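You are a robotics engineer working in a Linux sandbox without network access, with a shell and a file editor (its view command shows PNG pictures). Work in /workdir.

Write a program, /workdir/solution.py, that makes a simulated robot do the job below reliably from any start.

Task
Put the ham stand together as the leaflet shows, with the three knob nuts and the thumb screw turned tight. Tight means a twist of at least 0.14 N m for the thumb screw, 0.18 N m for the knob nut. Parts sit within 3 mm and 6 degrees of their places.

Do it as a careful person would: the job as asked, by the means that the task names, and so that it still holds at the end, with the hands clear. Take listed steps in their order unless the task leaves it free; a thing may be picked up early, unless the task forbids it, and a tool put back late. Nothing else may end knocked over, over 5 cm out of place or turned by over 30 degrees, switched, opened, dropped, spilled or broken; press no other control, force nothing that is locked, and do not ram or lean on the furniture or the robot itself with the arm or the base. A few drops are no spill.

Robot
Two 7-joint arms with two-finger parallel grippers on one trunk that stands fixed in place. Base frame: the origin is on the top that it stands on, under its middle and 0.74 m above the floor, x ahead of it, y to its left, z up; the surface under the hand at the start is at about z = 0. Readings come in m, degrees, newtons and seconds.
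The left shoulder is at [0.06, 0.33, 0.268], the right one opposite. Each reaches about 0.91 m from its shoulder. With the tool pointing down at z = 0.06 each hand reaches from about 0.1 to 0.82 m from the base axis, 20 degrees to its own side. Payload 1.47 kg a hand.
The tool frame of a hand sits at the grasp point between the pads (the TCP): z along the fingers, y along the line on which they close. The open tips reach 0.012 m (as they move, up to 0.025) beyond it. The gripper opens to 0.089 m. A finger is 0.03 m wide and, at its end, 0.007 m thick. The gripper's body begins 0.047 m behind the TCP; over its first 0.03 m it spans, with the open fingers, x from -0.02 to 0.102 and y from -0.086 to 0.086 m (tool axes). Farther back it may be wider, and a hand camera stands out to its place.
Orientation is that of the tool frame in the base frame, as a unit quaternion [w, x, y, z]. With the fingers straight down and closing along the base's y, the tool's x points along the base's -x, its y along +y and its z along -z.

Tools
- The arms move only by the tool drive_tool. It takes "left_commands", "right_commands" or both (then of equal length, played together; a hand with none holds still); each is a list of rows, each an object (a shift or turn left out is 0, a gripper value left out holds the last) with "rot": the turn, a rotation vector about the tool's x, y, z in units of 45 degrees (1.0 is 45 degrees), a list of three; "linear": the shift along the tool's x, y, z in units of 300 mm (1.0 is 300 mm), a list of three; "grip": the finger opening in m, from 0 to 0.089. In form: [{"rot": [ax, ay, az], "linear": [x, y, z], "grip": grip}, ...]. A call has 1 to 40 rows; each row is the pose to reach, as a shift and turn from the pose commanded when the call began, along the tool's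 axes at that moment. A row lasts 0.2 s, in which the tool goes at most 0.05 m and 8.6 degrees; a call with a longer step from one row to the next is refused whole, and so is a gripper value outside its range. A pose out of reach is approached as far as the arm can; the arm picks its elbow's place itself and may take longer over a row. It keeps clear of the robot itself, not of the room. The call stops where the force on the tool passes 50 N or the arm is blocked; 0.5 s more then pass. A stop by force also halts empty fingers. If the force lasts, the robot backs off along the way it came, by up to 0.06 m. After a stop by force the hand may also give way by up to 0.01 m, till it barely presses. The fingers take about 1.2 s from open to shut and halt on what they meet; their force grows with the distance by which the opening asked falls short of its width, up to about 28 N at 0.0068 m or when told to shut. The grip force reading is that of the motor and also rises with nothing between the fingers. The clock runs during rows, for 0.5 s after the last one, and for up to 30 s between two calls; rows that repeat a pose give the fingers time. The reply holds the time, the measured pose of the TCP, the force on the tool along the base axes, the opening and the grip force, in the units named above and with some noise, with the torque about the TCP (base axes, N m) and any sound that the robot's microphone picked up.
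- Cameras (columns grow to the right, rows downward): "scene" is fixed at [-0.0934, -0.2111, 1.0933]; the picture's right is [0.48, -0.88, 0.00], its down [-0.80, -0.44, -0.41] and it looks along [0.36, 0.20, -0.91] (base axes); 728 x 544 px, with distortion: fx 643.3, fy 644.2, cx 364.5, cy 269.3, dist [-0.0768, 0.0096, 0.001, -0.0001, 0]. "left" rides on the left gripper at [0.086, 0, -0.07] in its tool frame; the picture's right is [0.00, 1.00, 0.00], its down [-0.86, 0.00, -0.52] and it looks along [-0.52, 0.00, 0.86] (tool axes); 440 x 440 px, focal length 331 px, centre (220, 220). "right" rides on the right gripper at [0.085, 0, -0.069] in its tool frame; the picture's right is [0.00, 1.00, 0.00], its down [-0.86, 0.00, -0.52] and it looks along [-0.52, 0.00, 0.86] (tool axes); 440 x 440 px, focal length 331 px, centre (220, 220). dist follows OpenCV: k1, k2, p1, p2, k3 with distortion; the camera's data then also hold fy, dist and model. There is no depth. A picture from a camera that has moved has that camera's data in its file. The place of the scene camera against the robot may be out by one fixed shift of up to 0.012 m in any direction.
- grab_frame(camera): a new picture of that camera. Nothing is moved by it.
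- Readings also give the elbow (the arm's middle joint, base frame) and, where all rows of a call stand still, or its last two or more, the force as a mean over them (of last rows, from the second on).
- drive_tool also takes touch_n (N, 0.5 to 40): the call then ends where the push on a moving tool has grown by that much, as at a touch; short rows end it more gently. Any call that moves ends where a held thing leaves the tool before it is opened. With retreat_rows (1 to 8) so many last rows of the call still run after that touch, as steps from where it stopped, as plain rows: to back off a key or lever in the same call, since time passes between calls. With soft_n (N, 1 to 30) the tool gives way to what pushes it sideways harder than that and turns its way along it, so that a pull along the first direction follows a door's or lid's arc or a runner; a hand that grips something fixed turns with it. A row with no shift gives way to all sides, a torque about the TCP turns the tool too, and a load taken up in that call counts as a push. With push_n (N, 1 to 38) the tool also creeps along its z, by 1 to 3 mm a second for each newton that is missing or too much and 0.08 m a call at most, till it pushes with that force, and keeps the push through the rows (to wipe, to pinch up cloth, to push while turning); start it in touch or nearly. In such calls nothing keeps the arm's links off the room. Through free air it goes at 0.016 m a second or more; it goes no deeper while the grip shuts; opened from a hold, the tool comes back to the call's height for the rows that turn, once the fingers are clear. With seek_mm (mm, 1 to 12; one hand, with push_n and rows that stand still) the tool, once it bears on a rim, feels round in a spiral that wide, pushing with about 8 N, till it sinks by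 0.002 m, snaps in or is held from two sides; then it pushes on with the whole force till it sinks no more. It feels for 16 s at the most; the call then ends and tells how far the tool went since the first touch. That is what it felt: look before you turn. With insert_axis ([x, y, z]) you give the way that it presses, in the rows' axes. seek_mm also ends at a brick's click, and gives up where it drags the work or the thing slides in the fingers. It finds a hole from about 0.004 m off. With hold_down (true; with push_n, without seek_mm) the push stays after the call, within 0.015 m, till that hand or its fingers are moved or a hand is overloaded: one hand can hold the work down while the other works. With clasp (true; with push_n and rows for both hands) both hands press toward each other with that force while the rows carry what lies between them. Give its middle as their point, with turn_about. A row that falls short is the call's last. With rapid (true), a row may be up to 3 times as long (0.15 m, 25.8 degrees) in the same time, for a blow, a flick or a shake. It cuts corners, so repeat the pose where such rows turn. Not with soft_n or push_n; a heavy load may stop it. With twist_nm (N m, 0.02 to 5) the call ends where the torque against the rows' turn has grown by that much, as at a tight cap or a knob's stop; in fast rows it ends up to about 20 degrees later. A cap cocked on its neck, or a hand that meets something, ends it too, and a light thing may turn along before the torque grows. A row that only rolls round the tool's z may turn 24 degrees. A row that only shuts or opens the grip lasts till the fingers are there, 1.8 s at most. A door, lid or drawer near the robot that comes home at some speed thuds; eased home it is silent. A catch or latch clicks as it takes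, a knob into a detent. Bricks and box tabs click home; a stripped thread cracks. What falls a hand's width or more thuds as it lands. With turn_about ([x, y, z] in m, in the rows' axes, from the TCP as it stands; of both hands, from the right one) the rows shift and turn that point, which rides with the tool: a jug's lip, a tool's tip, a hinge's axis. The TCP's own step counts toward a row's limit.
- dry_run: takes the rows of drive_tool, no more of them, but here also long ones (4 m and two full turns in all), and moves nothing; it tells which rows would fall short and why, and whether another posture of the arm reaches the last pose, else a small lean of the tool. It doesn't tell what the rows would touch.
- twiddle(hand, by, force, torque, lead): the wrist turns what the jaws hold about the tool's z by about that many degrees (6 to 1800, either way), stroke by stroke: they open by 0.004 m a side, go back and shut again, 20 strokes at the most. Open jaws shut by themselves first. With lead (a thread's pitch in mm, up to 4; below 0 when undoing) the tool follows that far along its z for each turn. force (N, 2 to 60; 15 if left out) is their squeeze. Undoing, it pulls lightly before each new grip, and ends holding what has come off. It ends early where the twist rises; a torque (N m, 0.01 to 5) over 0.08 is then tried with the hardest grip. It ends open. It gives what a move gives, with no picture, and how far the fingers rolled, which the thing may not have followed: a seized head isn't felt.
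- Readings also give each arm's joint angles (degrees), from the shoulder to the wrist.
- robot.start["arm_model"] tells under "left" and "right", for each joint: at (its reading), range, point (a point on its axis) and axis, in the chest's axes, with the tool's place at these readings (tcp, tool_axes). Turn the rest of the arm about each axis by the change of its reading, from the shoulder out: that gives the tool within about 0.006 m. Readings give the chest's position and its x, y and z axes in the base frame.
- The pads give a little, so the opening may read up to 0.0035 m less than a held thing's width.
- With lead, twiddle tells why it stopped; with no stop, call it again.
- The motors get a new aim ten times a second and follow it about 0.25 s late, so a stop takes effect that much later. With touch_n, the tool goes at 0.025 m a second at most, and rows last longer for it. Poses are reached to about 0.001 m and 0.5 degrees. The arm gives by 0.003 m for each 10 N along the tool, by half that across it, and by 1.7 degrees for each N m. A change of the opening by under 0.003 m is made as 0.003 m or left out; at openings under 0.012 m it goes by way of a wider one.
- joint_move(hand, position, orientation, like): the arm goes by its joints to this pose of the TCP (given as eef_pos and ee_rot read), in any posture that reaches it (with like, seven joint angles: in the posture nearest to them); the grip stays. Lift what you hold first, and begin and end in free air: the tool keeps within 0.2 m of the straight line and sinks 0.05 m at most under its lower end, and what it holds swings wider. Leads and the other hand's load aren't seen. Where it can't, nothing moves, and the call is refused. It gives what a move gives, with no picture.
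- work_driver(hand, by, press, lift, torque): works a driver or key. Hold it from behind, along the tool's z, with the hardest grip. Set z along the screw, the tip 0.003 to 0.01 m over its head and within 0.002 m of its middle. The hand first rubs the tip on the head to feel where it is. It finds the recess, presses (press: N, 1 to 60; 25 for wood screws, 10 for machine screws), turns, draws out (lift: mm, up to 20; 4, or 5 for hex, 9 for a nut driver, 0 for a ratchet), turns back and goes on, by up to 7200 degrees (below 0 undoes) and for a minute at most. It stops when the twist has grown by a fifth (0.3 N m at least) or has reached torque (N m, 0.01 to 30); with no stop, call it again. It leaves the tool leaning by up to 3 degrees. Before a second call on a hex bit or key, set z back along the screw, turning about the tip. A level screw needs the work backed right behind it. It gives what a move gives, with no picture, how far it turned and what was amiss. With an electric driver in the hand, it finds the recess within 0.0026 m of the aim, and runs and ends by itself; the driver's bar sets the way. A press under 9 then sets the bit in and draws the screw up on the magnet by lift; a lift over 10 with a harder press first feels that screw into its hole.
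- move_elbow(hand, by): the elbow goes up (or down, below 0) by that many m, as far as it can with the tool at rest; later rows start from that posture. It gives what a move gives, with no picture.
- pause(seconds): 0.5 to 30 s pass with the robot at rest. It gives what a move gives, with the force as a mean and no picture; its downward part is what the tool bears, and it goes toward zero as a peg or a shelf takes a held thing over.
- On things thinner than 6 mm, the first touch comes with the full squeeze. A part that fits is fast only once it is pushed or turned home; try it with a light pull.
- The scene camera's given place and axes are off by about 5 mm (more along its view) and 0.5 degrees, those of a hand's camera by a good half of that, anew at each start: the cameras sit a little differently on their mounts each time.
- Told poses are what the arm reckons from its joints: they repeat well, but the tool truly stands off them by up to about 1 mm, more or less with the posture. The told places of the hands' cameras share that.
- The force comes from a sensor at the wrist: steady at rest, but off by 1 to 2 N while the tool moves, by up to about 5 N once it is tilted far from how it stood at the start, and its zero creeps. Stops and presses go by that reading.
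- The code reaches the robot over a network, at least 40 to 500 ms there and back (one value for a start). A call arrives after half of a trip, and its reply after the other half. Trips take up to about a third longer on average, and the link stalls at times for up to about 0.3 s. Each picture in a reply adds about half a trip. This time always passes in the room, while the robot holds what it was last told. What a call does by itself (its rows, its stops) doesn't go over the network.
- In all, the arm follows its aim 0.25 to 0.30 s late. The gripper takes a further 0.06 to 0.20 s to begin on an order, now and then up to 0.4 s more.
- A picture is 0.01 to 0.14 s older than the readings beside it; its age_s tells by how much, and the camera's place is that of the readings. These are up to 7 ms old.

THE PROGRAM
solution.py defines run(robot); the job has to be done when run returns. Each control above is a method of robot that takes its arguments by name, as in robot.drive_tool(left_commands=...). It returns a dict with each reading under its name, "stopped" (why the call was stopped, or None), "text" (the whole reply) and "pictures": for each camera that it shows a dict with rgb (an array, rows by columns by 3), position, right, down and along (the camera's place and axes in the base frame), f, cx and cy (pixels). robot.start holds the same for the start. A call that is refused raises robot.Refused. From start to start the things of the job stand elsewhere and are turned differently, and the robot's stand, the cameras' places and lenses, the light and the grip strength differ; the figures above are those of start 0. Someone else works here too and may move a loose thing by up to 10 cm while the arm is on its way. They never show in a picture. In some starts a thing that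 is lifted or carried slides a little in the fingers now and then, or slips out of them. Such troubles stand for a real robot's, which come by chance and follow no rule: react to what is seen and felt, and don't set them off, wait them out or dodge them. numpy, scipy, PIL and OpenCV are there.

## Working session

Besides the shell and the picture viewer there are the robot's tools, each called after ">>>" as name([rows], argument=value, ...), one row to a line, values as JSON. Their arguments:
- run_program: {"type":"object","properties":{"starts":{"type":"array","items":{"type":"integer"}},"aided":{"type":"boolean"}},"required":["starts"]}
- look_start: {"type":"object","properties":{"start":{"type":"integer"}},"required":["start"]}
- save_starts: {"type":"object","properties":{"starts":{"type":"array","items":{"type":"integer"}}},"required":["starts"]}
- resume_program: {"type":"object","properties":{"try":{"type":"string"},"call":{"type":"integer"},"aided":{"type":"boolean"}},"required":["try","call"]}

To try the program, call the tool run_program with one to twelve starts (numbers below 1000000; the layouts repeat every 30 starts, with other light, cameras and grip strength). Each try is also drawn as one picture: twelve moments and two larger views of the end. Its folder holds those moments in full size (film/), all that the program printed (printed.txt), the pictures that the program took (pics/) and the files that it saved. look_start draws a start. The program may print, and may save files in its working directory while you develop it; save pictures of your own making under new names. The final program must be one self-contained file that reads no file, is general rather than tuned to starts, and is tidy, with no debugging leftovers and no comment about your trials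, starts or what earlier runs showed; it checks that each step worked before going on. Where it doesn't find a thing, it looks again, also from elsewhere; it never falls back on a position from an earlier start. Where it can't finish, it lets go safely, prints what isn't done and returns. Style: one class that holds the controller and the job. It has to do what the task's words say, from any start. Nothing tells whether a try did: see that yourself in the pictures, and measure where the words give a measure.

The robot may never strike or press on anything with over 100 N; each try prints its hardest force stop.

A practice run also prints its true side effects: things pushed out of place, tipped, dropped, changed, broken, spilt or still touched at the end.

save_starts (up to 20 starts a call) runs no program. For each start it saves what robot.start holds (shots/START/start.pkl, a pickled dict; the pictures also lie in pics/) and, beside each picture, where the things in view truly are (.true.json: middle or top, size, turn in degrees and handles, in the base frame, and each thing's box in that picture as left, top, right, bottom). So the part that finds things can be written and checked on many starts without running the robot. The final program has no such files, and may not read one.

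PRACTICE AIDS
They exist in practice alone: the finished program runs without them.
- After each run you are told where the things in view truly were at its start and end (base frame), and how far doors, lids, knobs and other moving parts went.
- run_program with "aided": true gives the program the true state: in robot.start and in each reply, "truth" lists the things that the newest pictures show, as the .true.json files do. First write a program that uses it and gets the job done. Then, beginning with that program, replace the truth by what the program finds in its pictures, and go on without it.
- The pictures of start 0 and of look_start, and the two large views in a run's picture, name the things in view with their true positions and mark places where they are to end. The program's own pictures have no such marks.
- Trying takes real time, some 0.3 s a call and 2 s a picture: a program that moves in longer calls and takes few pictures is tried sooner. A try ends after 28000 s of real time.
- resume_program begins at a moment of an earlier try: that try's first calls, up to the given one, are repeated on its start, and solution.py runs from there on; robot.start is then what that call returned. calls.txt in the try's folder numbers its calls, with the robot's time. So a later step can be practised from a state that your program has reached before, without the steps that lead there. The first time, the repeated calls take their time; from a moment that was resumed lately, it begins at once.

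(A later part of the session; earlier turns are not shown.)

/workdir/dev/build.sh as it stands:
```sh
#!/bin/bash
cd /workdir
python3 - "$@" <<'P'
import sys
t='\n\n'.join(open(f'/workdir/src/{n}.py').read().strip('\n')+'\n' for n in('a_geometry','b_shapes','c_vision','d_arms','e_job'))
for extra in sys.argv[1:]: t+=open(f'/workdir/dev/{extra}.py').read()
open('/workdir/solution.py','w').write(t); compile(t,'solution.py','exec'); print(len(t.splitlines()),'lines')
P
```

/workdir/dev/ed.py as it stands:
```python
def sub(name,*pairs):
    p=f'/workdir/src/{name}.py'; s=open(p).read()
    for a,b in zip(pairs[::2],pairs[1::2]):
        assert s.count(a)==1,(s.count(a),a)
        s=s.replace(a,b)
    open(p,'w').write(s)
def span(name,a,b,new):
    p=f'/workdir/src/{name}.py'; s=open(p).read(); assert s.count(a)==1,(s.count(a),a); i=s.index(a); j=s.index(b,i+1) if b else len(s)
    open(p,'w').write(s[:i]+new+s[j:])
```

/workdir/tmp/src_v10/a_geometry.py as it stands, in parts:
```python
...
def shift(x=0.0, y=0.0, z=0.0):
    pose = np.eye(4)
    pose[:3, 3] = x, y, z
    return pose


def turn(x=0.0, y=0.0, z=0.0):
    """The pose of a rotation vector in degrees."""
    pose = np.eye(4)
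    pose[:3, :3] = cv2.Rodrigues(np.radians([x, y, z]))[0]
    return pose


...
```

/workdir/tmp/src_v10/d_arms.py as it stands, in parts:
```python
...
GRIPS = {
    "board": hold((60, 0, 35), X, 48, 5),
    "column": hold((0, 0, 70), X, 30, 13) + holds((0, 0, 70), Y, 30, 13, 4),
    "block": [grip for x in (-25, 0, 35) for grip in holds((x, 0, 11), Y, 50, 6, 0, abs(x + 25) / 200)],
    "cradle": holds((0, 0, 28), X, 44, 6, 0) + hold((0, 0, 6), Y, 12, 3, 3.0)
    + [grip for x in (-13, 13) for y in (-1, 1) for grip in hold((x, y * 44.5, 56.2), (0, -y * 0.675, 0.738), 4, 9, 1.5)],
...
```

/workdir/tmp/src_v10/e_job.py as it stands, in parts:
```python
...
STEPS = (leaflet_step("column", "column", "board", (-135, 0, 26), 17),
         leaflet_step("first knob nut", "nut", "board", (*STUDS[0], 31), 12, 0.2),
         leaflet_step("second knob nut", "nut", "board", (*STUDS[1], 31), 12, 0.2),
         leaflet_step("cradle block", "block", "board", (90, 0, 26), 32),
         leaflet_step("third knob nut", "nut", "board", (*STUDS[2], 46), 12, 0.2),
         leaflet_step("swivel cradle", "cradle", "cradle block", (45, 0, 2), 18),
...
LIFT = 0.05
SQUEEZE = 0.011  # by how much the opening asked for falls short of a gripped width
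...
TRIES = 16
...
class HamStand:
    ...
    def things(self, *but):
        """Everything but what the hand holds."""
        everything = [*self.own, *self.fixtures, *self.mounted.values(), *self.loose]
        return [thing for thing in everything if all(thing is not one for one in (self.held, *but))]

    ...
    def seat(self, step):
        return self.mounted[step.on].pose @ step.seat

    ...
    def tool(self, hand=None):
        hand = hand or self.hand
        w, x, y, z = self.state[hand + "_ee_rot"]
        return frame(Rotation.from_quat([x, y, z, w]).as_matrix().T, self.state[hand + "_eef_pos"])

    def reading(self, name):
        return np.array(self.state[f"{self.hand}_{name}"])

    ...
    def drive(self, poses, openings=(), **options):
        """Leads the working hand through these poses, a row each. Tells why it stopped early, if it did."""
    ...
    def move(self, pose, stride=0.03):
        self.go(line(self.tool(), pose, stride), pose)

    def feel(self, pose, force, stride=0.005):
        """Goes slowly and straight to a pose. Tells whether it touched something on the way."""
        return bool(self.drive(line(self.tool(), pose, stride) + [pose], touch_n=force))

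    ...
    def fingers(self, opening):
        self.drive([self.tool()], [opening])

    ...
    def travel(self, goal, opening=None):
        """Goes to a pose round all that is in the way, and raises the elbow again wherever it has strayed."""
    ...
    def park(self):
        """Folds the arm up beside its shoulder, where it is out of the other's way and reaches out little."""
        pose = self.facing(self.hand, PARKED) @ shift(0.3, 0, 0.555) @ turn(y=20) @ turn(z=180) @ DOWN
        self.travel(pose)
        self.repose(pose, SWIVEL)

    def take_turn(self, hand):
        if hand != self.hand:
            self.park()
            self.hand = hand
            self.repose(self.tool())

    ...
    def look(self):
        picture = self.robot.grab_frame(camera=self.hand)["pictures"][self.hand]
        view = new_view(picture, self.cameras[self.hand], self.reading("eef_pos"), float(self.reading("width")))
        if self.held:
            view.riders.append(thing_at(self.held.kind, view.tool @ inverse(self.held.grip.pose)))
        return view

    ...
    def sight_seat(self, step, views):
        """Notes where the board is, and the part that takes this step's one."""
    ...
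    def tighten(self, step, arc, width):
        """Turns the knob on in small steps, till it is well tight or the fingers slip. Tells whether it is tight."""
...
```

View /workdir/runs/027_start265/film.png

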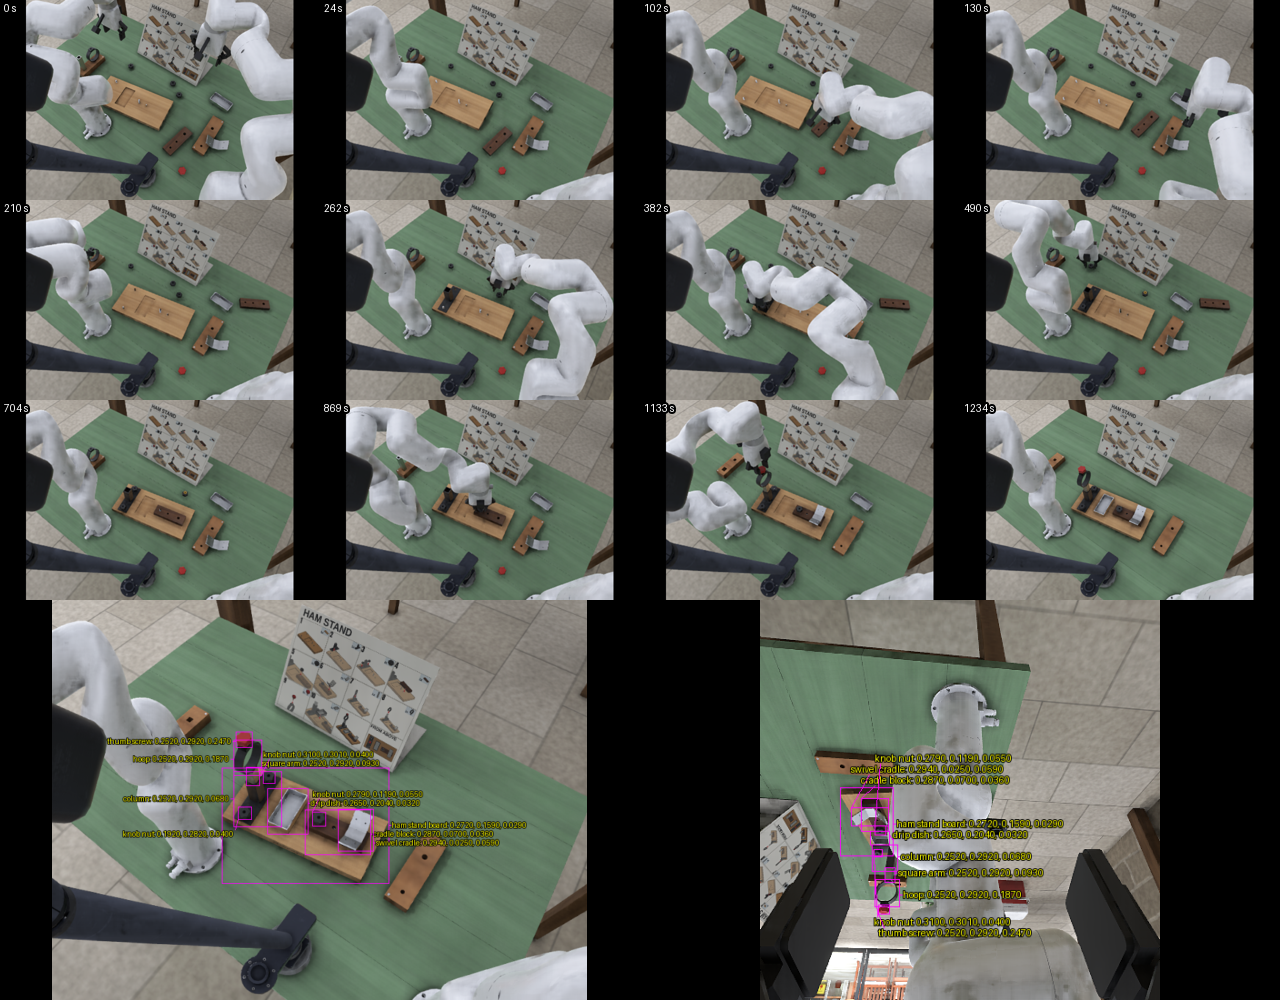

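```bash
cd /workdir; ls runs/027_start265 runs/027_start265/film; ls runs/027_start265/pics | wc -l; cat runs/027_start265/printed.txt
```

```text
runs/027_start265:
calls.txt
film
film.png
pics
printed.txt
solution.py

runs/027_start265/film:
00_0s.png
01_24s.png
02_102s.png
03_130s.png
04_210s.png
05_262s.png
06_382s.png
07_490s.png
08_704s.png
09_869s.png
10_1133s.png
11_1234s.png
202
column: the block is not where it was
column: the block slipped out of the fingers
first knob nut: the nut slipped out of the fingers
The ham stand is put together.
```

```bash
cd /workdir; export OMP_NUM_THREADS=1 OPENBLAS_NUM_THREADS=1; python3 - <<'P'
import sys; sys.path.insert(0,'dev')
from ed import sub
sub('e_job','''till it is well tight or the fingers slip. Tells whether it is tight."""''','''till it is well tight or the fingers slip. Tells the twist that it bore."""''',
"        return most > step.twist\n","        return most\n",
"""                if self.tighten(step, arc, width):
                    return True
""","""                twist = self.tighten(step, arc, width)
                if twist > step.twist:
                    print(f"{step.name}: tightened with {twist:.2f} N m")
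                    return True
""")
P
cat > dev/loosen.py <<'P'


# ===== practice only: measures the break-away torque of each knob after the job =====
_Debug2=Debug
class Debug(_Debug2):
    def work(s):
        global CAP
        super().work(); CAP=3000
        for step in STEPS[::-1]:
            if step.twist and step.name in s.done:
              try:
                knob,width=s.mounted[step.name],GRIPS[step.kind][0].width
                hand,arc=s.arc(step,s.seat(step),s.things(knob))
                if len(arc)<5: continue
                s.take_turn(hand); s.travel(shift(z=LIFT)@arc[4],width+.012)
                before=s.seat(step); s.sight_seat(step,[s.look()]); arc=shift(*(s.seat(step)-before)[:3,3])@arc
                s.move(shift(z=step.entry+.016)@arc[4]); s.feel(arc[4],6)
                s.drive([s.tool()]*2); idle=s.reading('torque')[2]; s.fingers(width-SQUEEZE); tw=[]
                for k in range(14):
                    s.drive([s.tool()@turn(z=-2)]*2); tw.append(round(float(idle-s.reading('torque')[2]),2))
                print('LOOSEN',step.name,tw); s.say('LOOSEN',step.name,tw)
                s.fingers(width+.012); s.move(shift(z=LIFT)@s.tool(),.02)
              except RuntimeError as e: print('LOOSEN',step.name,e)
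        s.park()
CAP=2200; TRIES=16
P
dev/build.sh debug loosen
```

```text
1896 lines
```

>>> run_program(starts=[270,271,272,275,278,281,282,288,294,297,299,286], aided=true)

```text
start 270: the program ran to its end; ended at 1192 s after 432 calls; force stops 0; side effects: none; picture: runs/028_start270/film.png
truly, at the start (base frame, m): ham stand board middle [0.295, 0.05, 0.029], turned -90.0 degrees; column middle [0.211, 0.318, 0.043], turned -100.0 degrees; square arm middle [0.255, 0.425, 0.067], turned -90.0 degrees; hoop middle [0.34, 0.425, 0.063], turned -90.0 degrees; cradle block middle [0.197, -0.224, 0.01], turned 17.0 degrees; swivel cradle middle [0.403, -0.447, 0.031], turned -106.0 degrees; drip dish middle [0.452, -0.202, 0.012], turned 7.0 degrees; knob nut middle [0.061, 0.087, 0.01], turned 35.0 degrees; knob nut middle [0.127, 0.075, 0.01], turned -21.0 degrees; knob nut middle [0.477, 0.035, 0.01], turned -87.0 degrees; thumb screw middle [0.446, -0.309, 0.019], turned -32.0 degrees; leaflet middle [0.632, -0.03, 0.133], turned -89.0 degrees
truly, at the end (base frame, m): ham stand board middle [0.293, 0.048, 0.029], turned -91.0 degrees; column middle [0.296, 0.184, 0.068], turned -91.0 degrees; square arm middle [0.296, 0.184, 0.093], turned -177.0 degrees; hoop middle [0.296, 0.184, 0.187], turned -80.0 degrees; cradle block middle [0.292, -0.042, 0.036], turned -91.0 degrees; swivel cradle middle [0.292, -0.087, 0.059], turned -91.0 degrees; drip dish middle [0.293, 0.094, 0.032], turned 89.0 degrees; knob nut middle [0.292, 0.008, 0.055], turned -27.0 degrees; knob nut middle [0.355, 0.182, 0.04], turned -83.0 degrees; knob nut middle [0.235, 0.184, 0.04], turned -64.0 degrees; thumb screw middle [0.296, 0.184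, 0.247], turned -3.0 degrees
first knob nut: tightened with 0.34 N m
second knob nut: tightened with 0.33 N m
third knob nut: tightened with 0.38 N m
thumb screw: tightened with 0.38 N m
The ham stand is put together.
LOOSEN thumb screw [0.0, 0.01, 0.0, 0.01, 0.01, 0.01, 0.2, 0.23, 0.24, 0.25, 0.23, 0.21, 0.18, 0.15]
LOOSEN third knob nut [0.13, 0.07, 0.18, 0.2, 0.36, 0.42, 0.3, 0.3, 0.38, 0.37, 0.33, 0.31, 0.3, 0.14]

start 271: the program ran to its end; ended at 1379 s after 537 calls; force stops 0; side effects: none; picture: runs/028_start271/film.png
truly, at the start (base frame, m): ham stand board middle [0.244, -0.271, 0.029], turned -88.0 degrees; column middle [0.414, -0.017, 0.043], turned -2.0 degrees; square arm middle [0.205, 0.075, 0.067], turned -90.0 degrees; hoop middle [0.29, 0.075, 0.063], turned -90.0 degrees; cradle block middle [0.11, -0.58, 0.01], turned 23.0 degrees; swivel cradle middle [0.064, -0.767, 0.031], turned 163.0 degrees; drip dish middle [0.474, -0.638, 0.012], turned 98.0 degrees; knob nut middle [0.0, -0.092, 0.01], turned -44.0 degrees; knob nut middle [0.376, -0.168, 0.01], turned -147.0 degrees; knob nut middle [0.431, -0.379, 0.01], turned 152.0 degrees; thumb screw middle [0.356, -0.781, 0.019], turned -99.0 degrees; leaflet middle [0.605, -0.249, 0.133], turned -90.0 degrees
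truly, at the end (base frame, m): ham stand board middle [0.24, -0.264, 0.029], turned -88.0 degrees; column middle [0.236, -0.129, 0.068], turned -87.0 degrees; square arm middle [0.236, -0.129, 0.093], turned -83.0 degrees; hoop middle [0.236, -0.13, 0.187], turned -76.0 degrees; cradle block middle [0.244, -0.355, 0.036], turned -88.0 degrees; swivel cradle middle [0.247, -0.399, 0.059], turned -88.0 degrees; drip dish middle [0.238, -0.219, 0.032], turned 93.0 degrees; knob nut middle [0.242, -0.304, 0.055], turned 30.0 degrees; knob nut middle [0.175, -0.132, 0.04], turned -178.0 degrees; knob nut middle [0.295, -0.127, 0.04], turned -177.0 degrees; thumb screw middle [0.236, -0.13, 0.247], turned 44.0 degrees
first knob nut: tightened with 0.27 N m
second knob nut: tightened with 0.23 N m
third knob nut: the nut slipped out of the fingers
third knob nut: tightened with 0.23 N m
thumb screw: tightened with 0.31 N m
drip dish: the dish slipped out of the fingers
drip dish: the dish slipped out of the fingers
drip dish: the dish slipped out of the fingers
The ham stand is put together.
LOOSEN thumb screw [0.0, -0.02, 0.0, 0.0, -0.01, 0.0, 0.24, 0.23, 0.24, 0.24, 0.21, 0.19, 0.18, 0.15]
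LOOSEN third knob nut [0.0, 0.17, 0.22, 0.27, 0.27, 0.28, 0.21, 0.21, 0.17, 0.13, 0.13, 0.18, 0.11, 0.09]

start 272: the program ran to its end; ended at 1360 s after 573 calls; force stops 0; side effects: none; picture: runs/028_start272/film.png
truly, at the start (base frame, m): ham stand board middle [0.287, 0.057, 0.029], turned -88.0 degrees; column middle [0.508, 0.342, 0.043], turned 90.0 degrees; square arm middle [0.255, 0.425, 0.067], turned -90.0 degrees; hoop middle [0.34, 0.425, 0.063], turned -90.0 degrees; cradle block middle [0.282, -0.214, 0.01], turned 1.0 degrees; swivel cradle middle [0.484, -0.355, 0.022], turned -25.0 degrees; drip dish middle [0.45, -0.124, 0.012], turned 154.0 degrees; knob nut middle [0.432, 0.408, 0.01], turned 38.0 degrees; knob nut middle [0.439, 0.228, 0.01], turned 121.0 degrees; knob nut middle [0.096, -0.069, 0.01], turned 51.0 degrees; thumb screw middle [0.163, -0.204, 0.019], turned -138.0 degrees; leaflet middle [0.644, -0.024, 0.133], turned -88.0 degrees
truly, at the end (base frame, m): ham stand board middle [0.286, 0.06, 0.029], turned -88.0 degrees; column middle [0.283, 0.194, 0.068], turned 92.0 degrees; square arm middle [0.283, 0.194, 0.093], turned -174.0 degrees; hoop middle [0.283, 0.194, 0.187], turned -77.0 degrees; cradle block middle [0.289, -0.03, 0.036], turned -88.0 degrees; swivel cradle middle [0.291, -0.075, 0.059], turned 93.0 degrees; drip dish middle [0.285, 0.105, 0.032], turned 91.0 degrees; knob nut middle [0.287, 0.02, 0.055], turned -18.0 degrees; knob nut middle [0.222, 0.193, 0.04], turned 75.0 degrees; knob nut middle [0.342, 0.196, 0.04], turned 133.0 degrees; thumb screw middle [0.283, 0.194, 0.247], turned -15.0 degrees
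first knob nut: the nut slipped out of the fingers
first knob nut: tightened with 0.31 N m
second knob nut: the nut slipped out of the fingers
second knob nut: the nut slipped out of the fingers
second knob nut: tightened with 0.26 N m
third knob nut: the nut slipped out of the fingers
third knob nut: the nut slipped out of the fingers
third knob nut: tightened with 0.27 N m
thumb screw: tightened with 0.27 N m
The ham stand is put together.
LOOSEN thumb screw [0.0, 0.0, -0.01, 0.0, 0.01, 0.04, 0.25, 0.23, 0.24, 0.23, 0.2, 0.2, 0.18, 0.16]
LOOSEN third knob nut [0.27, 0.22, 0.24, 0.22, 0.19, 0.15, 0.17, 0.02, 0.05, 0.05, 0.02, 0.02, 0.1, 0.17]

start 275: the program ran to its end; ended at 1181 s after 547 calls; force stops 0; side effects: none; picture: runs/028_start275/film.png
truly, at the start (base frame, m): ham stand board middle [0.279, 0.218, 0.029], turned -87.0 degrees; column middle [0.07, 0.584, 0.043], turned -74.0 degrees; square arm middle [0.205, 0.575, 0.067], turned -90.0 degrees; hoop middle [0.29, 0.575, 0.063], turned -90.0 degrees; cradle block middle [0.037, -0.16, 0.01], turned -106.0 degrees; swivel cradle middle [0.344, -0.237, 0.031], turned 60.0 degrees; drip dish middle [0.476, -0.149, 0.012], turned 139.0 degrees; knob nut middle [0.439, 0.054, 0.01], turned 71.0 degrees; knob nut middle [0.371, 0.446, 0.01], turned -76.0 degrees; knob nut middle [0.45, 0.219, 0.01], turned 78.0 degrees; thumb screw middle [0.099, -0.043, 0.019], turned 75.0 degrees; leaflet middle [0.615, 0.146, 0.133], turned -91.0 degrees
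truly, at the end (base frame, m): ham stand board middle [0.279, 0.143, 0.029], turned -88.0 degrees; column middle [0.275, 0.277, 0.068], turned -88.0 degrees; square arm middle [0.275, 0.277, 0.093], turned -174.0 degrees; hoop middle [0.275, 0.277, 0.187], turned -77.0 degrees; cradle block middle [0.283, 0.053, 0.036], turned -88.0 degrees; swivel cradle middle [0.285, 0.008, 0.059], turned 92.0 degrees; drip dish middle [0.277, 0.188, 0.032], turned -88.0 degrees; knob nut middle [0.214, 0.276, 0.04], turned 50.0 degrees; knob nut middle [0.281, 0.103, 0.055], turned -170.0 degrees; knob nut middle [0.334, 0.28, 0.04], turned 70.0 degrees; thumb screw middle [0.275, 0.277, 0.247], turned 162.0 degrees
first knob nut: the right hand fell short of a pose: out of reach
first knob nut: the right hand fell short of a pose: out of reach
first knob nut: tightened with 0.38 N m
second knob nut: tightened with 0.33 N m
cradle block: no grip fits the block
cradle block: no grip fits the block
third knob nut: tightened with 0.31 N m
thumb screw: tightened with 0.26 N m
The ham stand is put together.
LOOSEN thumb screw [0.01, 0.0, 0.0, 0.0, 0.0, 0.02, 0.25, 0.25, 0.24, 0.23, 0.2, 0.2, 0.18, 0.14]
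LOOSEN third knob nut [0.29, 0.21, 0.19, 0.19, 0.17, 0.15, 0.19, 0.05, 0.0, 0.05, 0.24, 0.29, 0.35, 0.46]

start 278: the program ran to its end; ended at 1264 s after 483 calls; force stops 0; side effects: none; picture: runs/028_start278/film.png
truly, at the start (base frame, m): ham stand board middle [0.295, 0.05, 0.029], turned -90.0 degrees; column middle [0.376, 0.3, 0.043], turned -99.0 degrees; square arm middle [0.255, 0.425, 0.067], turned -90.0 degrees; hoop middle [0.34, 0.425, 0.063], turned -90.0 degrees; cradle block middle [0.126, -0.216, 0.01], turned -2.0 degrees; swivel cradle middle [0.403, -0.411, 0.031], turned 158.0 degrees; drip dish middle [0.454, -0.252, 0.012], turned 99.0 degrees; knob nut middle [0.475, 0.065, 0.01], turned -5.0 degrees; knob nut middle [0.255, 0.327, 0.01], turned -59.0 degrees; knob nut middle [0.424, -0.083, 0.01], turned -35.0 degrees; leaflet middle [0.634, 0.157, 0.133], turned -93.0 degrees
truly, at the end (base frame, m): ham stand board middle [0.293, 0.049, 0.029], turned -90.0 degrees; column middle [0.295, 0.184, 0.068], turned -91.0 degrees; square arm middle [0.295, 0.184, 0.093], turned -176.0 degrees; hoop middle [0.295, 0.184, 0.187], turned -79.0 degrees; cradle block middle [0.293, -0.041, 0.036], turned -91.0 degrees; swivel cradle middle [0.291, -0.086, 0.059], turned -91.0 degrees; drip dish middle [0.295, 0.092, 0.032], turned 90.0 degrees; knob nut middle [0.234, 0.184, 0.04], turned -30.0 degrees; knob nut middle [0.293, 0.009, 0.055], turned -95.0 degrees; knob nut middle [0.354, 0.183, 0.04], turned -22.0 degrees; thumb screw middle [0.295, 0.184, 0.247], turned -95.0 degrees
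first knob nut: tightened with 0.53 N m
first knob nut: the first knob nut is tight but not down on its seat
first knob nut: tightened with 0.31 N m
second knob nut: tightened with 0.36 N m
third knob nut: tightened with 0.38 N m
thumb screw: tightened with 0.32 N m
The ham stand is put together.
LOOSEN thumb screw [0.0, 0.0, 0.02, 0.0, 0.01, 0.01, 0.25, 0.23, 0.25, 0.22, 0.2, 0.18, 0.19, 0.15]
LOOSEN third knob nut [0.4, 0.33, 0.23, 0.23, 0.2, 0.22, 0.19, 0.18, 0.02, 0.25, 0.33, 0.39, 0.4, 0.28]

start 281: the program ran to its end; ended at 1108 s after 491 calls; force stops 0; side effects: none; picture: runs/028_start281/film.png
truly, at the start (base frame, m): ham stand board middle [0.213, 0.076, 0.029], turned -95.0 degrees; column middle [0.435, 0.265, 0.043], turned 137.0 degrees; square arm middle [0.255, 0.425, 0.067], turned -90.0 degrees; hoop middle [0.34, 0.425, 0.063], turned -90.0 degrees; cradle block middle [0.303, -0.195, 0.01], turned -176.0 degrees; swivel cradle middle [0.204, -0.273, 0.022], turned 136.0 degrees; drip dish middle [0.487, -0.259, 0.012], turned 167.0 degrees; knob nut middle [0.408, 0.074, 0.01], turned -108.0 degrees; knob nut middle [0.527, 0.41, 0.01], turned 13.0 degrees; knob nut middle [0.465, -0.077, 0.01], turned 71.0 degrees; thumb screw middle [0.33, -0.453, 0.019], turned 50.0 degrees; leaflet middle [0.635, 0.066, 0.133], turned -91.0 degrees
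truly, at the end (base frame, m): ham stand board middle [0.213, 0.076, 0.029], turned -96.0 degrees; column middle [0.228, 0.21, 0.068], turned 84.0 degrees; square arm middle [0.228, 0.21, 0.093], turned 178.0 degrees; hoop middle [0.228, 0.21, 0.187], turned -85.0 degrees; cradle block middle [0.203, -0.013, 0.036], turned -96.0 degrees; swivel cradle middle [0.199, -0.058, 0.059], turned -95.0 degrees; drip dish middle [0.217, 0.12, 0.032], turned -96.0 degrees; knob nut middle [0.168, 0.217, 0.04], turned 107.0 degrees; knob nut middle [0.209, 0.036, 0.055], turned -92.0 degrees; knob nut middle [0.287, 0.204, 0.04], turned 72.0 degrees; thumb screw middle [0.228, 0.21, 0.247], turned 174.0 degrees
first knob nut: tightened with 0.40 N m
second knob nut: tightened with 0.34 N m
third knob nut: tightened with 0.40 N m
swivel cradle: the cradle slipped out of the fingers
thumb screw: tightened with 0.29 N m
The ham stand is put together.
LOOSEN thumb screw [-0.01, 0.0, 0.0, 0.01, 0.01, 0.02, 0.24, 0.24, 0.24, 0.23, 0.22, 0.2, 0.17, 0.14]
LOOSEN third knob nut [0.31, 0.41, 0.4, 0.22, 0.24, 0.26, 0.31, 0.22, 0.24, 0.2, 0.15, 0.05, 0.11, 0.32]

start 282: the program ran to its end; ended at 1078 s after 463 calls; force stops 0; side effects: none; picture: runs/028_start282/film.png
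truly, at the start (base frame, m): ham stand board middle [0.284, 0.15, 0.029], turned -90.0 degrees; column middle [0.302, 0.44, 0.043], turned -93.0 degrees; square arm middle [0.255, 0.525, 0.067], turned -90.0 degrees; hoop middle [0.34, 0.525, 0.063], turned -90.0 degrees; cradle block middle [0.177, -0.146, 0.01], turned -9.0 degrees; swivel cradle middle [0.448, -0.241, 0.031], turned 122.0 degrees; drip dish middle [0.418, 0.14, 0.012], turned 1.0 degrees; knob nut middle [0.458, 0.243, 0.01], turned -38.0 degrees; knob nut middle [0.358, -0.119, 0.01], turned -51.0 degrees; knob nut middle [0.489, 0.092, 0.01], turned 60.0 degrees; leaflet middle [0.64, 0.267, 0.133], turned -95.0 degrees
truly, at the end (base frame, m): ham stand board middle [0.279, 0.152, 0.029], turned -89.0 degrees; column middle [0.278, 0.287, 0.068], turned -89.0 degrees; square arm middle [0.278, 0.287, 0.093], turned -175.0 degrees; hoop middle [0.278, 0.287, 0.187], turned -78.0 degrees; cradle block middle [0.281, 0.062, 0.036], turned -89.0 degrees; swivel cradle middle [0.282, 0.018, 0.059], turned 91.0 degrees; drip dish middle [0.28, 0.198, 0.032], turned -89.0 degrees; knob nut middle [0.28, 0.112, 0.056], turned -73.0 degrees; knob nut middle [0.218, 0.286, 0.04], turned -47.0 degrees; knob nut middle [0.338, 0.288, 0.04], turned 100.0 degrees; thumb screw middle [0.278, 0.287, 0.247], turned 30.0 degrees
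first knob nut: tightened with 0.30 N m
second knob nut: tightened with 0.30 N m
third knob nut: tightened with 0.25 N m
thumb screw: tightened with 0.25 N m
The ham stand is put together.
LOOSEN thumb screw [0.0, 0.0, 0.0, 0.0, 0.01, 0.02, 0.23, 0.24, 0.24, 0.24, 0.23, 0.21, 0.18, 0.17]
LOOSEN third knob nut [0.2, 0.3, 0.36, 0.4, 0.38, 0.35, 0.12, 0.13, 0.26, 0.03, 0.11, 0.12, -0.01, 0.07]

start 288: the program ran to its end; ended at 1223 s after 500 calls; force stops 0; side effects: none; picture: runs/028_start288/film.png
truly, at the start (base frame, m): ham stand board middle [0.275, 0.19, 0.029], turned -83.0 degrees; column middle [0.206, 0.473, 0.043], turned -73.0 degrees; square arm middle [0.205, 0.575, 0.067], turned -90.0 degrees; hoop middle [0.29, 0.575, 0.063], turned -90.0 degrees; cradle block middle [0.213, -0.07, 0.01], turned -169.0 degrees; swivel cradle middle [0.03, -0.138, 0.031], turned 120.0 degrees; drip dish middle [0.383, -0.085, 0.012], turned -116.0 degrees; knob nut middle [0.342, 0.451, 0.01], turned -78.0 degrees; knob nut middle [0.444, 0.245, 0.01], turned 19.0 degrees; knob nut middle [0.087, 0.186, 0.01], turned -9.0 degrees; thumb screw middle [0.017, 0.095, 0.019], turned -25.0 degrees; leaflet middle [0.602, 0.167, 0.133], turned -86.0 degrees
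truly, at the end (base frame, m): ham stand board middle [0.274, 0.158, 0.029], turned -83.0 degrees; column middle [0.259, 0.293, 0.068], turned -83.0 degrees; square arm middle [0.259, 0.293, 0.093], turned -169.0 degrees; hoop middle [0.259, 0.293, 0.187], turned -72.0 degrees; cradle block middle [0.284, 0.07, 0.036], turned -83.0 degrees; swivel cradle middle [0.289, 0.025, 0.059], turned 96.0 degrees; drip dish middle [0.27, 0.204, 0.032], turned -83.0 degrees; knob nut middle [0.279, 0.119, 0.056], turned -139.0 degrees; knob nut middle [0.198, 0.285, 0.04], turned -17.0 degrees; knob nut middle [0.317, 0.3, 0.04], turned -1.0 degrees; thumb screw middle [0.259, 0.293, 0.247], turned -109.0 degrees
first knob nut: tightened with 0.35 N m
second knob nut: tightened with 0.27 N m
third knob nut: tightened with 0.32 N m
thumb screw: the fingers do not get down round the thumb screw
thumb screw: tightened with 0.41 N m
The ham stand is put together.
LOOSEN thumb screw [0.0, 0.01, 0.01, 0.0, 0.01, 0.01, 0.2, 0.23, 0.25, 0.25, 0.23, 0.21, 0.19, 0.17]
LOOSEN third knob nut [0.18, 0.12, 0.29, 0.41, 0.22, 0.31, 0.11, 0.13, 0.22, 0.16, 0.02, 0.03, 0.13, -0.05]

start 294: the program ran to its end; ended at 1076 s after 454 calls; force stops 0; side effects: none; picture: runs/028_start294/film.png
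truly, at the start (base frame, m): ham stand board middle [0.295, 0.05, 0.029], turned -90.0 degrees; column middle [0.257, 0.331, 0.043], turned -119.0 degrees; square arm middle [0.255, 0.425, 0.067], turned -90.0 degrees; hoop middle [0.34, 0.425, 0.063], turned -90.0 degrees; cradle block middle [0.236, -0.23, 0.01], turned 172.0 degrees; swivel cradle middle [0.35, -0.401, 0.021], turned -149.0 degrees; drip dish middle [0.498, -0.275, 0.012], turned 115.0 degrees; knob nut middle [0.447, 0.207, 0.01], turned -52.0 degrees; knob nut middle [0.147, 0.005, 0.01], turned 147.0 degrees; thumb screw middle [0.435, -0.158, 0.019], turned -104.0 degrees; leaflet middle [0.639, 0.028, 0.133], turned -93.0 degrees
truly, at the end (base frame, m): ham stand board middle [0.293, 0.05, 0.029], turned -90.0 degrees; column middle [0.295, 0.185, 0.068], turned -90.0 degrees; square arm middle [0.295, 0.185, 0.093], turned -176.0 degrees; hoop middle [0.295, 0.185, 0.187], turned -79.0 degrees; cradle block middle [0.293, -0.04, 0.036], turned -90.0 degrees; swivel cradle middle [0.293, -0.085, 0.059], turned -90.0 degrees; drip dish middle [0.295, 0.095, 0.032], turned 89.0 degrees; knob nut middle [0.293, 0.01, 0.055], turned -156.0 degrees; knob nut middle [0.234, 0.185, 0.04], turned -16.0 degrees; knob nut middle [0.354, 0.185, 0.04], turned 110.0 degrees; thumb screw middle [0.295, 0.185, 0.247], turned -47.0 degrees
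first knob nut: tightened with 0.28 N m
second knob nut: tightened with 0.30 N m
third knob nut: tightened with 0.27 N m
thumb screw: tightened with 0.39 N m
drip dish: the dish slipped out of the fingers
The ham stand is put together.
LOOSEN thumb screw [0.0, -0.01, 0.0, 0.0, 0.0, 0.0, 0.17, 0.23, 0.24, 0.24, 0.22, 0.21, 0.2, 0.17]
LOOSEN third knob nut [0.17, 0.16, 0.13, 0.15, 0.11, 0.13, 0.21, 0.25, 0.35, 0.39, 0.36, 0.32, 0.27, 0.34]

start 297: the program ran to its end; ended at 1257 s after 563 calls; force stops 0; side effects: none; picture: runs/028_start297/film.png
truly, at the start (base frame, m): ham stand board middle [0.245, 0.2, 0.029], turned -90.0 degrees; column middle [0.417, 0.456, 0.043], turned 97.0 degrees; square arm middle [0.205, 0.575, 0.067], turned -90.0 degrees; hoop middle [0.29, 0.575, 0.063], turned -90.0 degrees; cradle block middle [0.198, -0.104, 0.01], turned -13.0 degrees; swivel cradle middle [0.284, -0.256, 0.031], turned 18.0 degrees; drip dish middle [0.43, 0.077, 0.012], turned -179.0 degrees; knob nut middle [0.077, 0.236, 0.01], turned -95.0 degrees; knob nut middle [0.457, 0.205, 0.01], turned 159.0 degrees; knob nut middle [0.331, -0.063, 0.01], turned -90.0 degrees; thumb screw middle [0.078, -0.212, 0.019], turned -14.0 degrees; leaflet middle [0.597, 0.168, 0.133], turned -88.0 degrees
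truly, at the end (base frame, m): ham stand board middle [0.241, 0.128, 0.029], turned -90.0 degrees; column middle [0.243, 0.262, 0.068], turned 90.0 degrees; square arm middle [0.243, 0.262, 0.093], turned -176.0 degrees; hoop middle [0.243, 0.262, 0.187], turned -79.0 degrees; cradle block middle [0.241, 0.037, 0.036], turned -90.0 degrees; swivel cradle middle [0.242, -0.009, 0.059], turned 90.0 degrees; drip dish middle [0.242, 0.172, 0.032], turned -90.0 degrees; knob nut middle [0.241, 0.088, 0.056], turned 18.0 degrees; knob nut middle [0.302, 0.262, 0.04], turned -153.0 degrees; knob nut middle [0.182, 0.263, 0.04], turned -114.0 degrees; thumb screw middle [0.243, 0.262, 0.247], turned 11.0 degrees
first knob nut: tightened with 0.35 N m
second knob nut: tightened with 0.33 N m
third knob nut: tightened with 0.24 N m
thumb screw: tightened with 0.28 N m
The ham stand is put together.
LOOSEN thumb screw [0.01, 0.01, 0.0, 0.01, 0.0, 0.02, 0.22, 0.25, 0.25, 0.24, 0.24, 0.22, 0.19, 0.17]
LOOSEN third knob nut [0.2, 0.21, 0.3, 0.28, 0.33, 0.29, 0.29, 0.29, 0.17, 0.21, 0.13, 0.15, 0.12, 0.11]

start 299: the program ran to its end; ended at 1328 s after 577 calls; force stops 0; side effects: none; picture: runs/028_start299/film.png
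truly, at the start (base frame, m): ham stand board middle [0.218, 0.077, 0.029], turned -96.0 degrees; column middle [0.207, 0.368, 0.043], turned -74.0 degrees; square arm middle [0.205, 0.475, 0.067], turned -90.0 degrees; hoop middle [0.29, 0.475, 0.063], turned -90.0 degrees; cradle block middle [0.173, -0.202, 0.01], turned -176.0 degrees; swivel cradle middle [0.302, -0.386, 0.031], turned 81.0 degrees; drip dish middle [0.412, -0.147, 0.012], turned 145.0 degrees; knob nut middle [0.393, 0.303, 0.01], turned -75.0 degrees; knob nut middle [0.398, 0.404, 0.01], turned 137.0 degrees; knob nut middle [0.421, 0.011, 0.01], turned 4.0 degrees; thumb screw middle [0.016, -0.215, 0.019], turned -24.0 degrees; leaflet middle [0.608, 0.087, 0.133], turned -92.0 degrees
truly, at the end (base frame, m): ham stand board middle [0.216, 0.075, 0.029], turned -96.0 degrees; column middle [0.232, 0.209, 0.068], turned -96.0 degrees; square arm middle [0.232, 0.209, 0.093], turned 178.0 degrees; hoop middle [0.232, 0.209, 0.187], turned -85.0 degrees; cradle block middle [0.206, -0.014, 0.036], turned -96.0 degrees; swivel cradle middle [0.202, -0.059, 0.059], turned 84.0 degrees; drip dish middle [0.22, 0.121, 0.032], turned -96.0 degrees; knob nut middle [0.212, 0.036, 0.055], turned -165.0 degrees; knob nut middle [0.291, 0.203, 0.04], turned 93.0 degrees; knob nut middle [0.171, 0.216, 0.04], turned -30.0 degrees; thumb screw middle [0.232, 0.209, 0.247], turned -133.0 degrees
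first knob nut: tightened with 0.32 N m
second knob nut: tightened with 0.34 N m
third knob nut: tightened with 0.26 N m
square arm: the arm slipped out of the fingers
thumb screw: tightened with 0.31 N m
The ham stand is put together.
LOOSEN thumb screw [0.0, 0.0, 0.0, 0.0, 0.01, 0.01, 0.18, 0.24, 0.25, 0.24, 0.24, 0.22, 0.2, 0.18]
LOOSEN third knob nut [0.27, 0.21, 0.18, 0.2, 0.13, 0.11, 0.1, 0.08, 0.03, 0.15, 0.24, 0.31, 0.39, 0.44]

start 286: the program ran to its end; ended at 1220 s after 458 calls; force stops 0; side effects: none; picture: runs/028_start286/film.png
truly, at the start (base frame, m): ham stand board middle [0.325, -0.272, 0.029], turned -83.0 degrees; column middle [0.379, 0.015, 0.043], turned 134.0 degrees; square arm middle [0.255, 0.125, 0.067], turned -90.0 degrees; hoop middle [0.34, 0.125, 0.063], turned -90.0 degrees; cradle block middle [0.116, -0.587, 0.01], turned -105.0 degrees; swivel cradle middle [0.218, -0.769, 0.031], turned 141.0 degrees; drip dish middle [0.561, -0.421, 0.012], turned -66.0 degrees; knob nut middle [0.262, 0.052, 0.01], turned 56.0 degrees; knob nut middle [0.232, -0.01, 0.01], turned -49.0 degrees; knob nut middle [0.156, -0.134, 0.01], turned -15.0 degrees; thumb screw middle [0.346, -0.741, 0.019], turned 126.0 degrees; leaflet middle [0.629, -0.138, 0.133], turned -93.0 degrees
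truly, at the end (base frame, m): ham stand board middle [0.322, -0.267, 0.029], turned -84.0 degrees; column middle [0.309, -0.134, 0.068], turned 96.0 degrees; square arm middle [0.309, -0.134, 0.093], turned -79.0 degrees; hoop middle [0.309, -0.134, 0.187], turned -72.0 degrees; cradle block middle [0.332, -0.357, 0.036], turned -83.0 degrees; swivel cradle middle [0.338, -0.402, 0.059], turned -83.0 degrees; drip dish middle [0.318, -0.222, 0.032], turned -84.0 degrees; knob nut middle [0.327, -0.307, 0.055], turned 40.0 degrees; knob nut middle [0.367, -0.126, 0.04], turned -81.0 degrees; knob nut middle [0.248, -0.14, 0.04], turned 43.0 degrees; thumb screw middle [0.309, -0.134, 0.247], turned -91.0 degrees
first knob nut: tightened with 0.29 N m
second knob nut: tightened with 0.21 N m
third knob nut: tightened with 0.32 N m
thumb screw: the screw slipped out of the fingers
thumb screw: tightened with 0.35 N m
The ham stand is put together.
LOOSEN thumb screw [0.0, 0.0, 0.0, 0.0, 0.0, 0.01, 0.21, 0.24, 0.24, 0.23, 0.22, 0.2, 0.18, 0.16]
LOOSEN third knob nut [0.2, 0.06, 0.13, 0.09, 0.16, 0.27, 0.33, 0.25, 0.44, 0.21, 0.24, 0.33, 0.11, 0.05]
```

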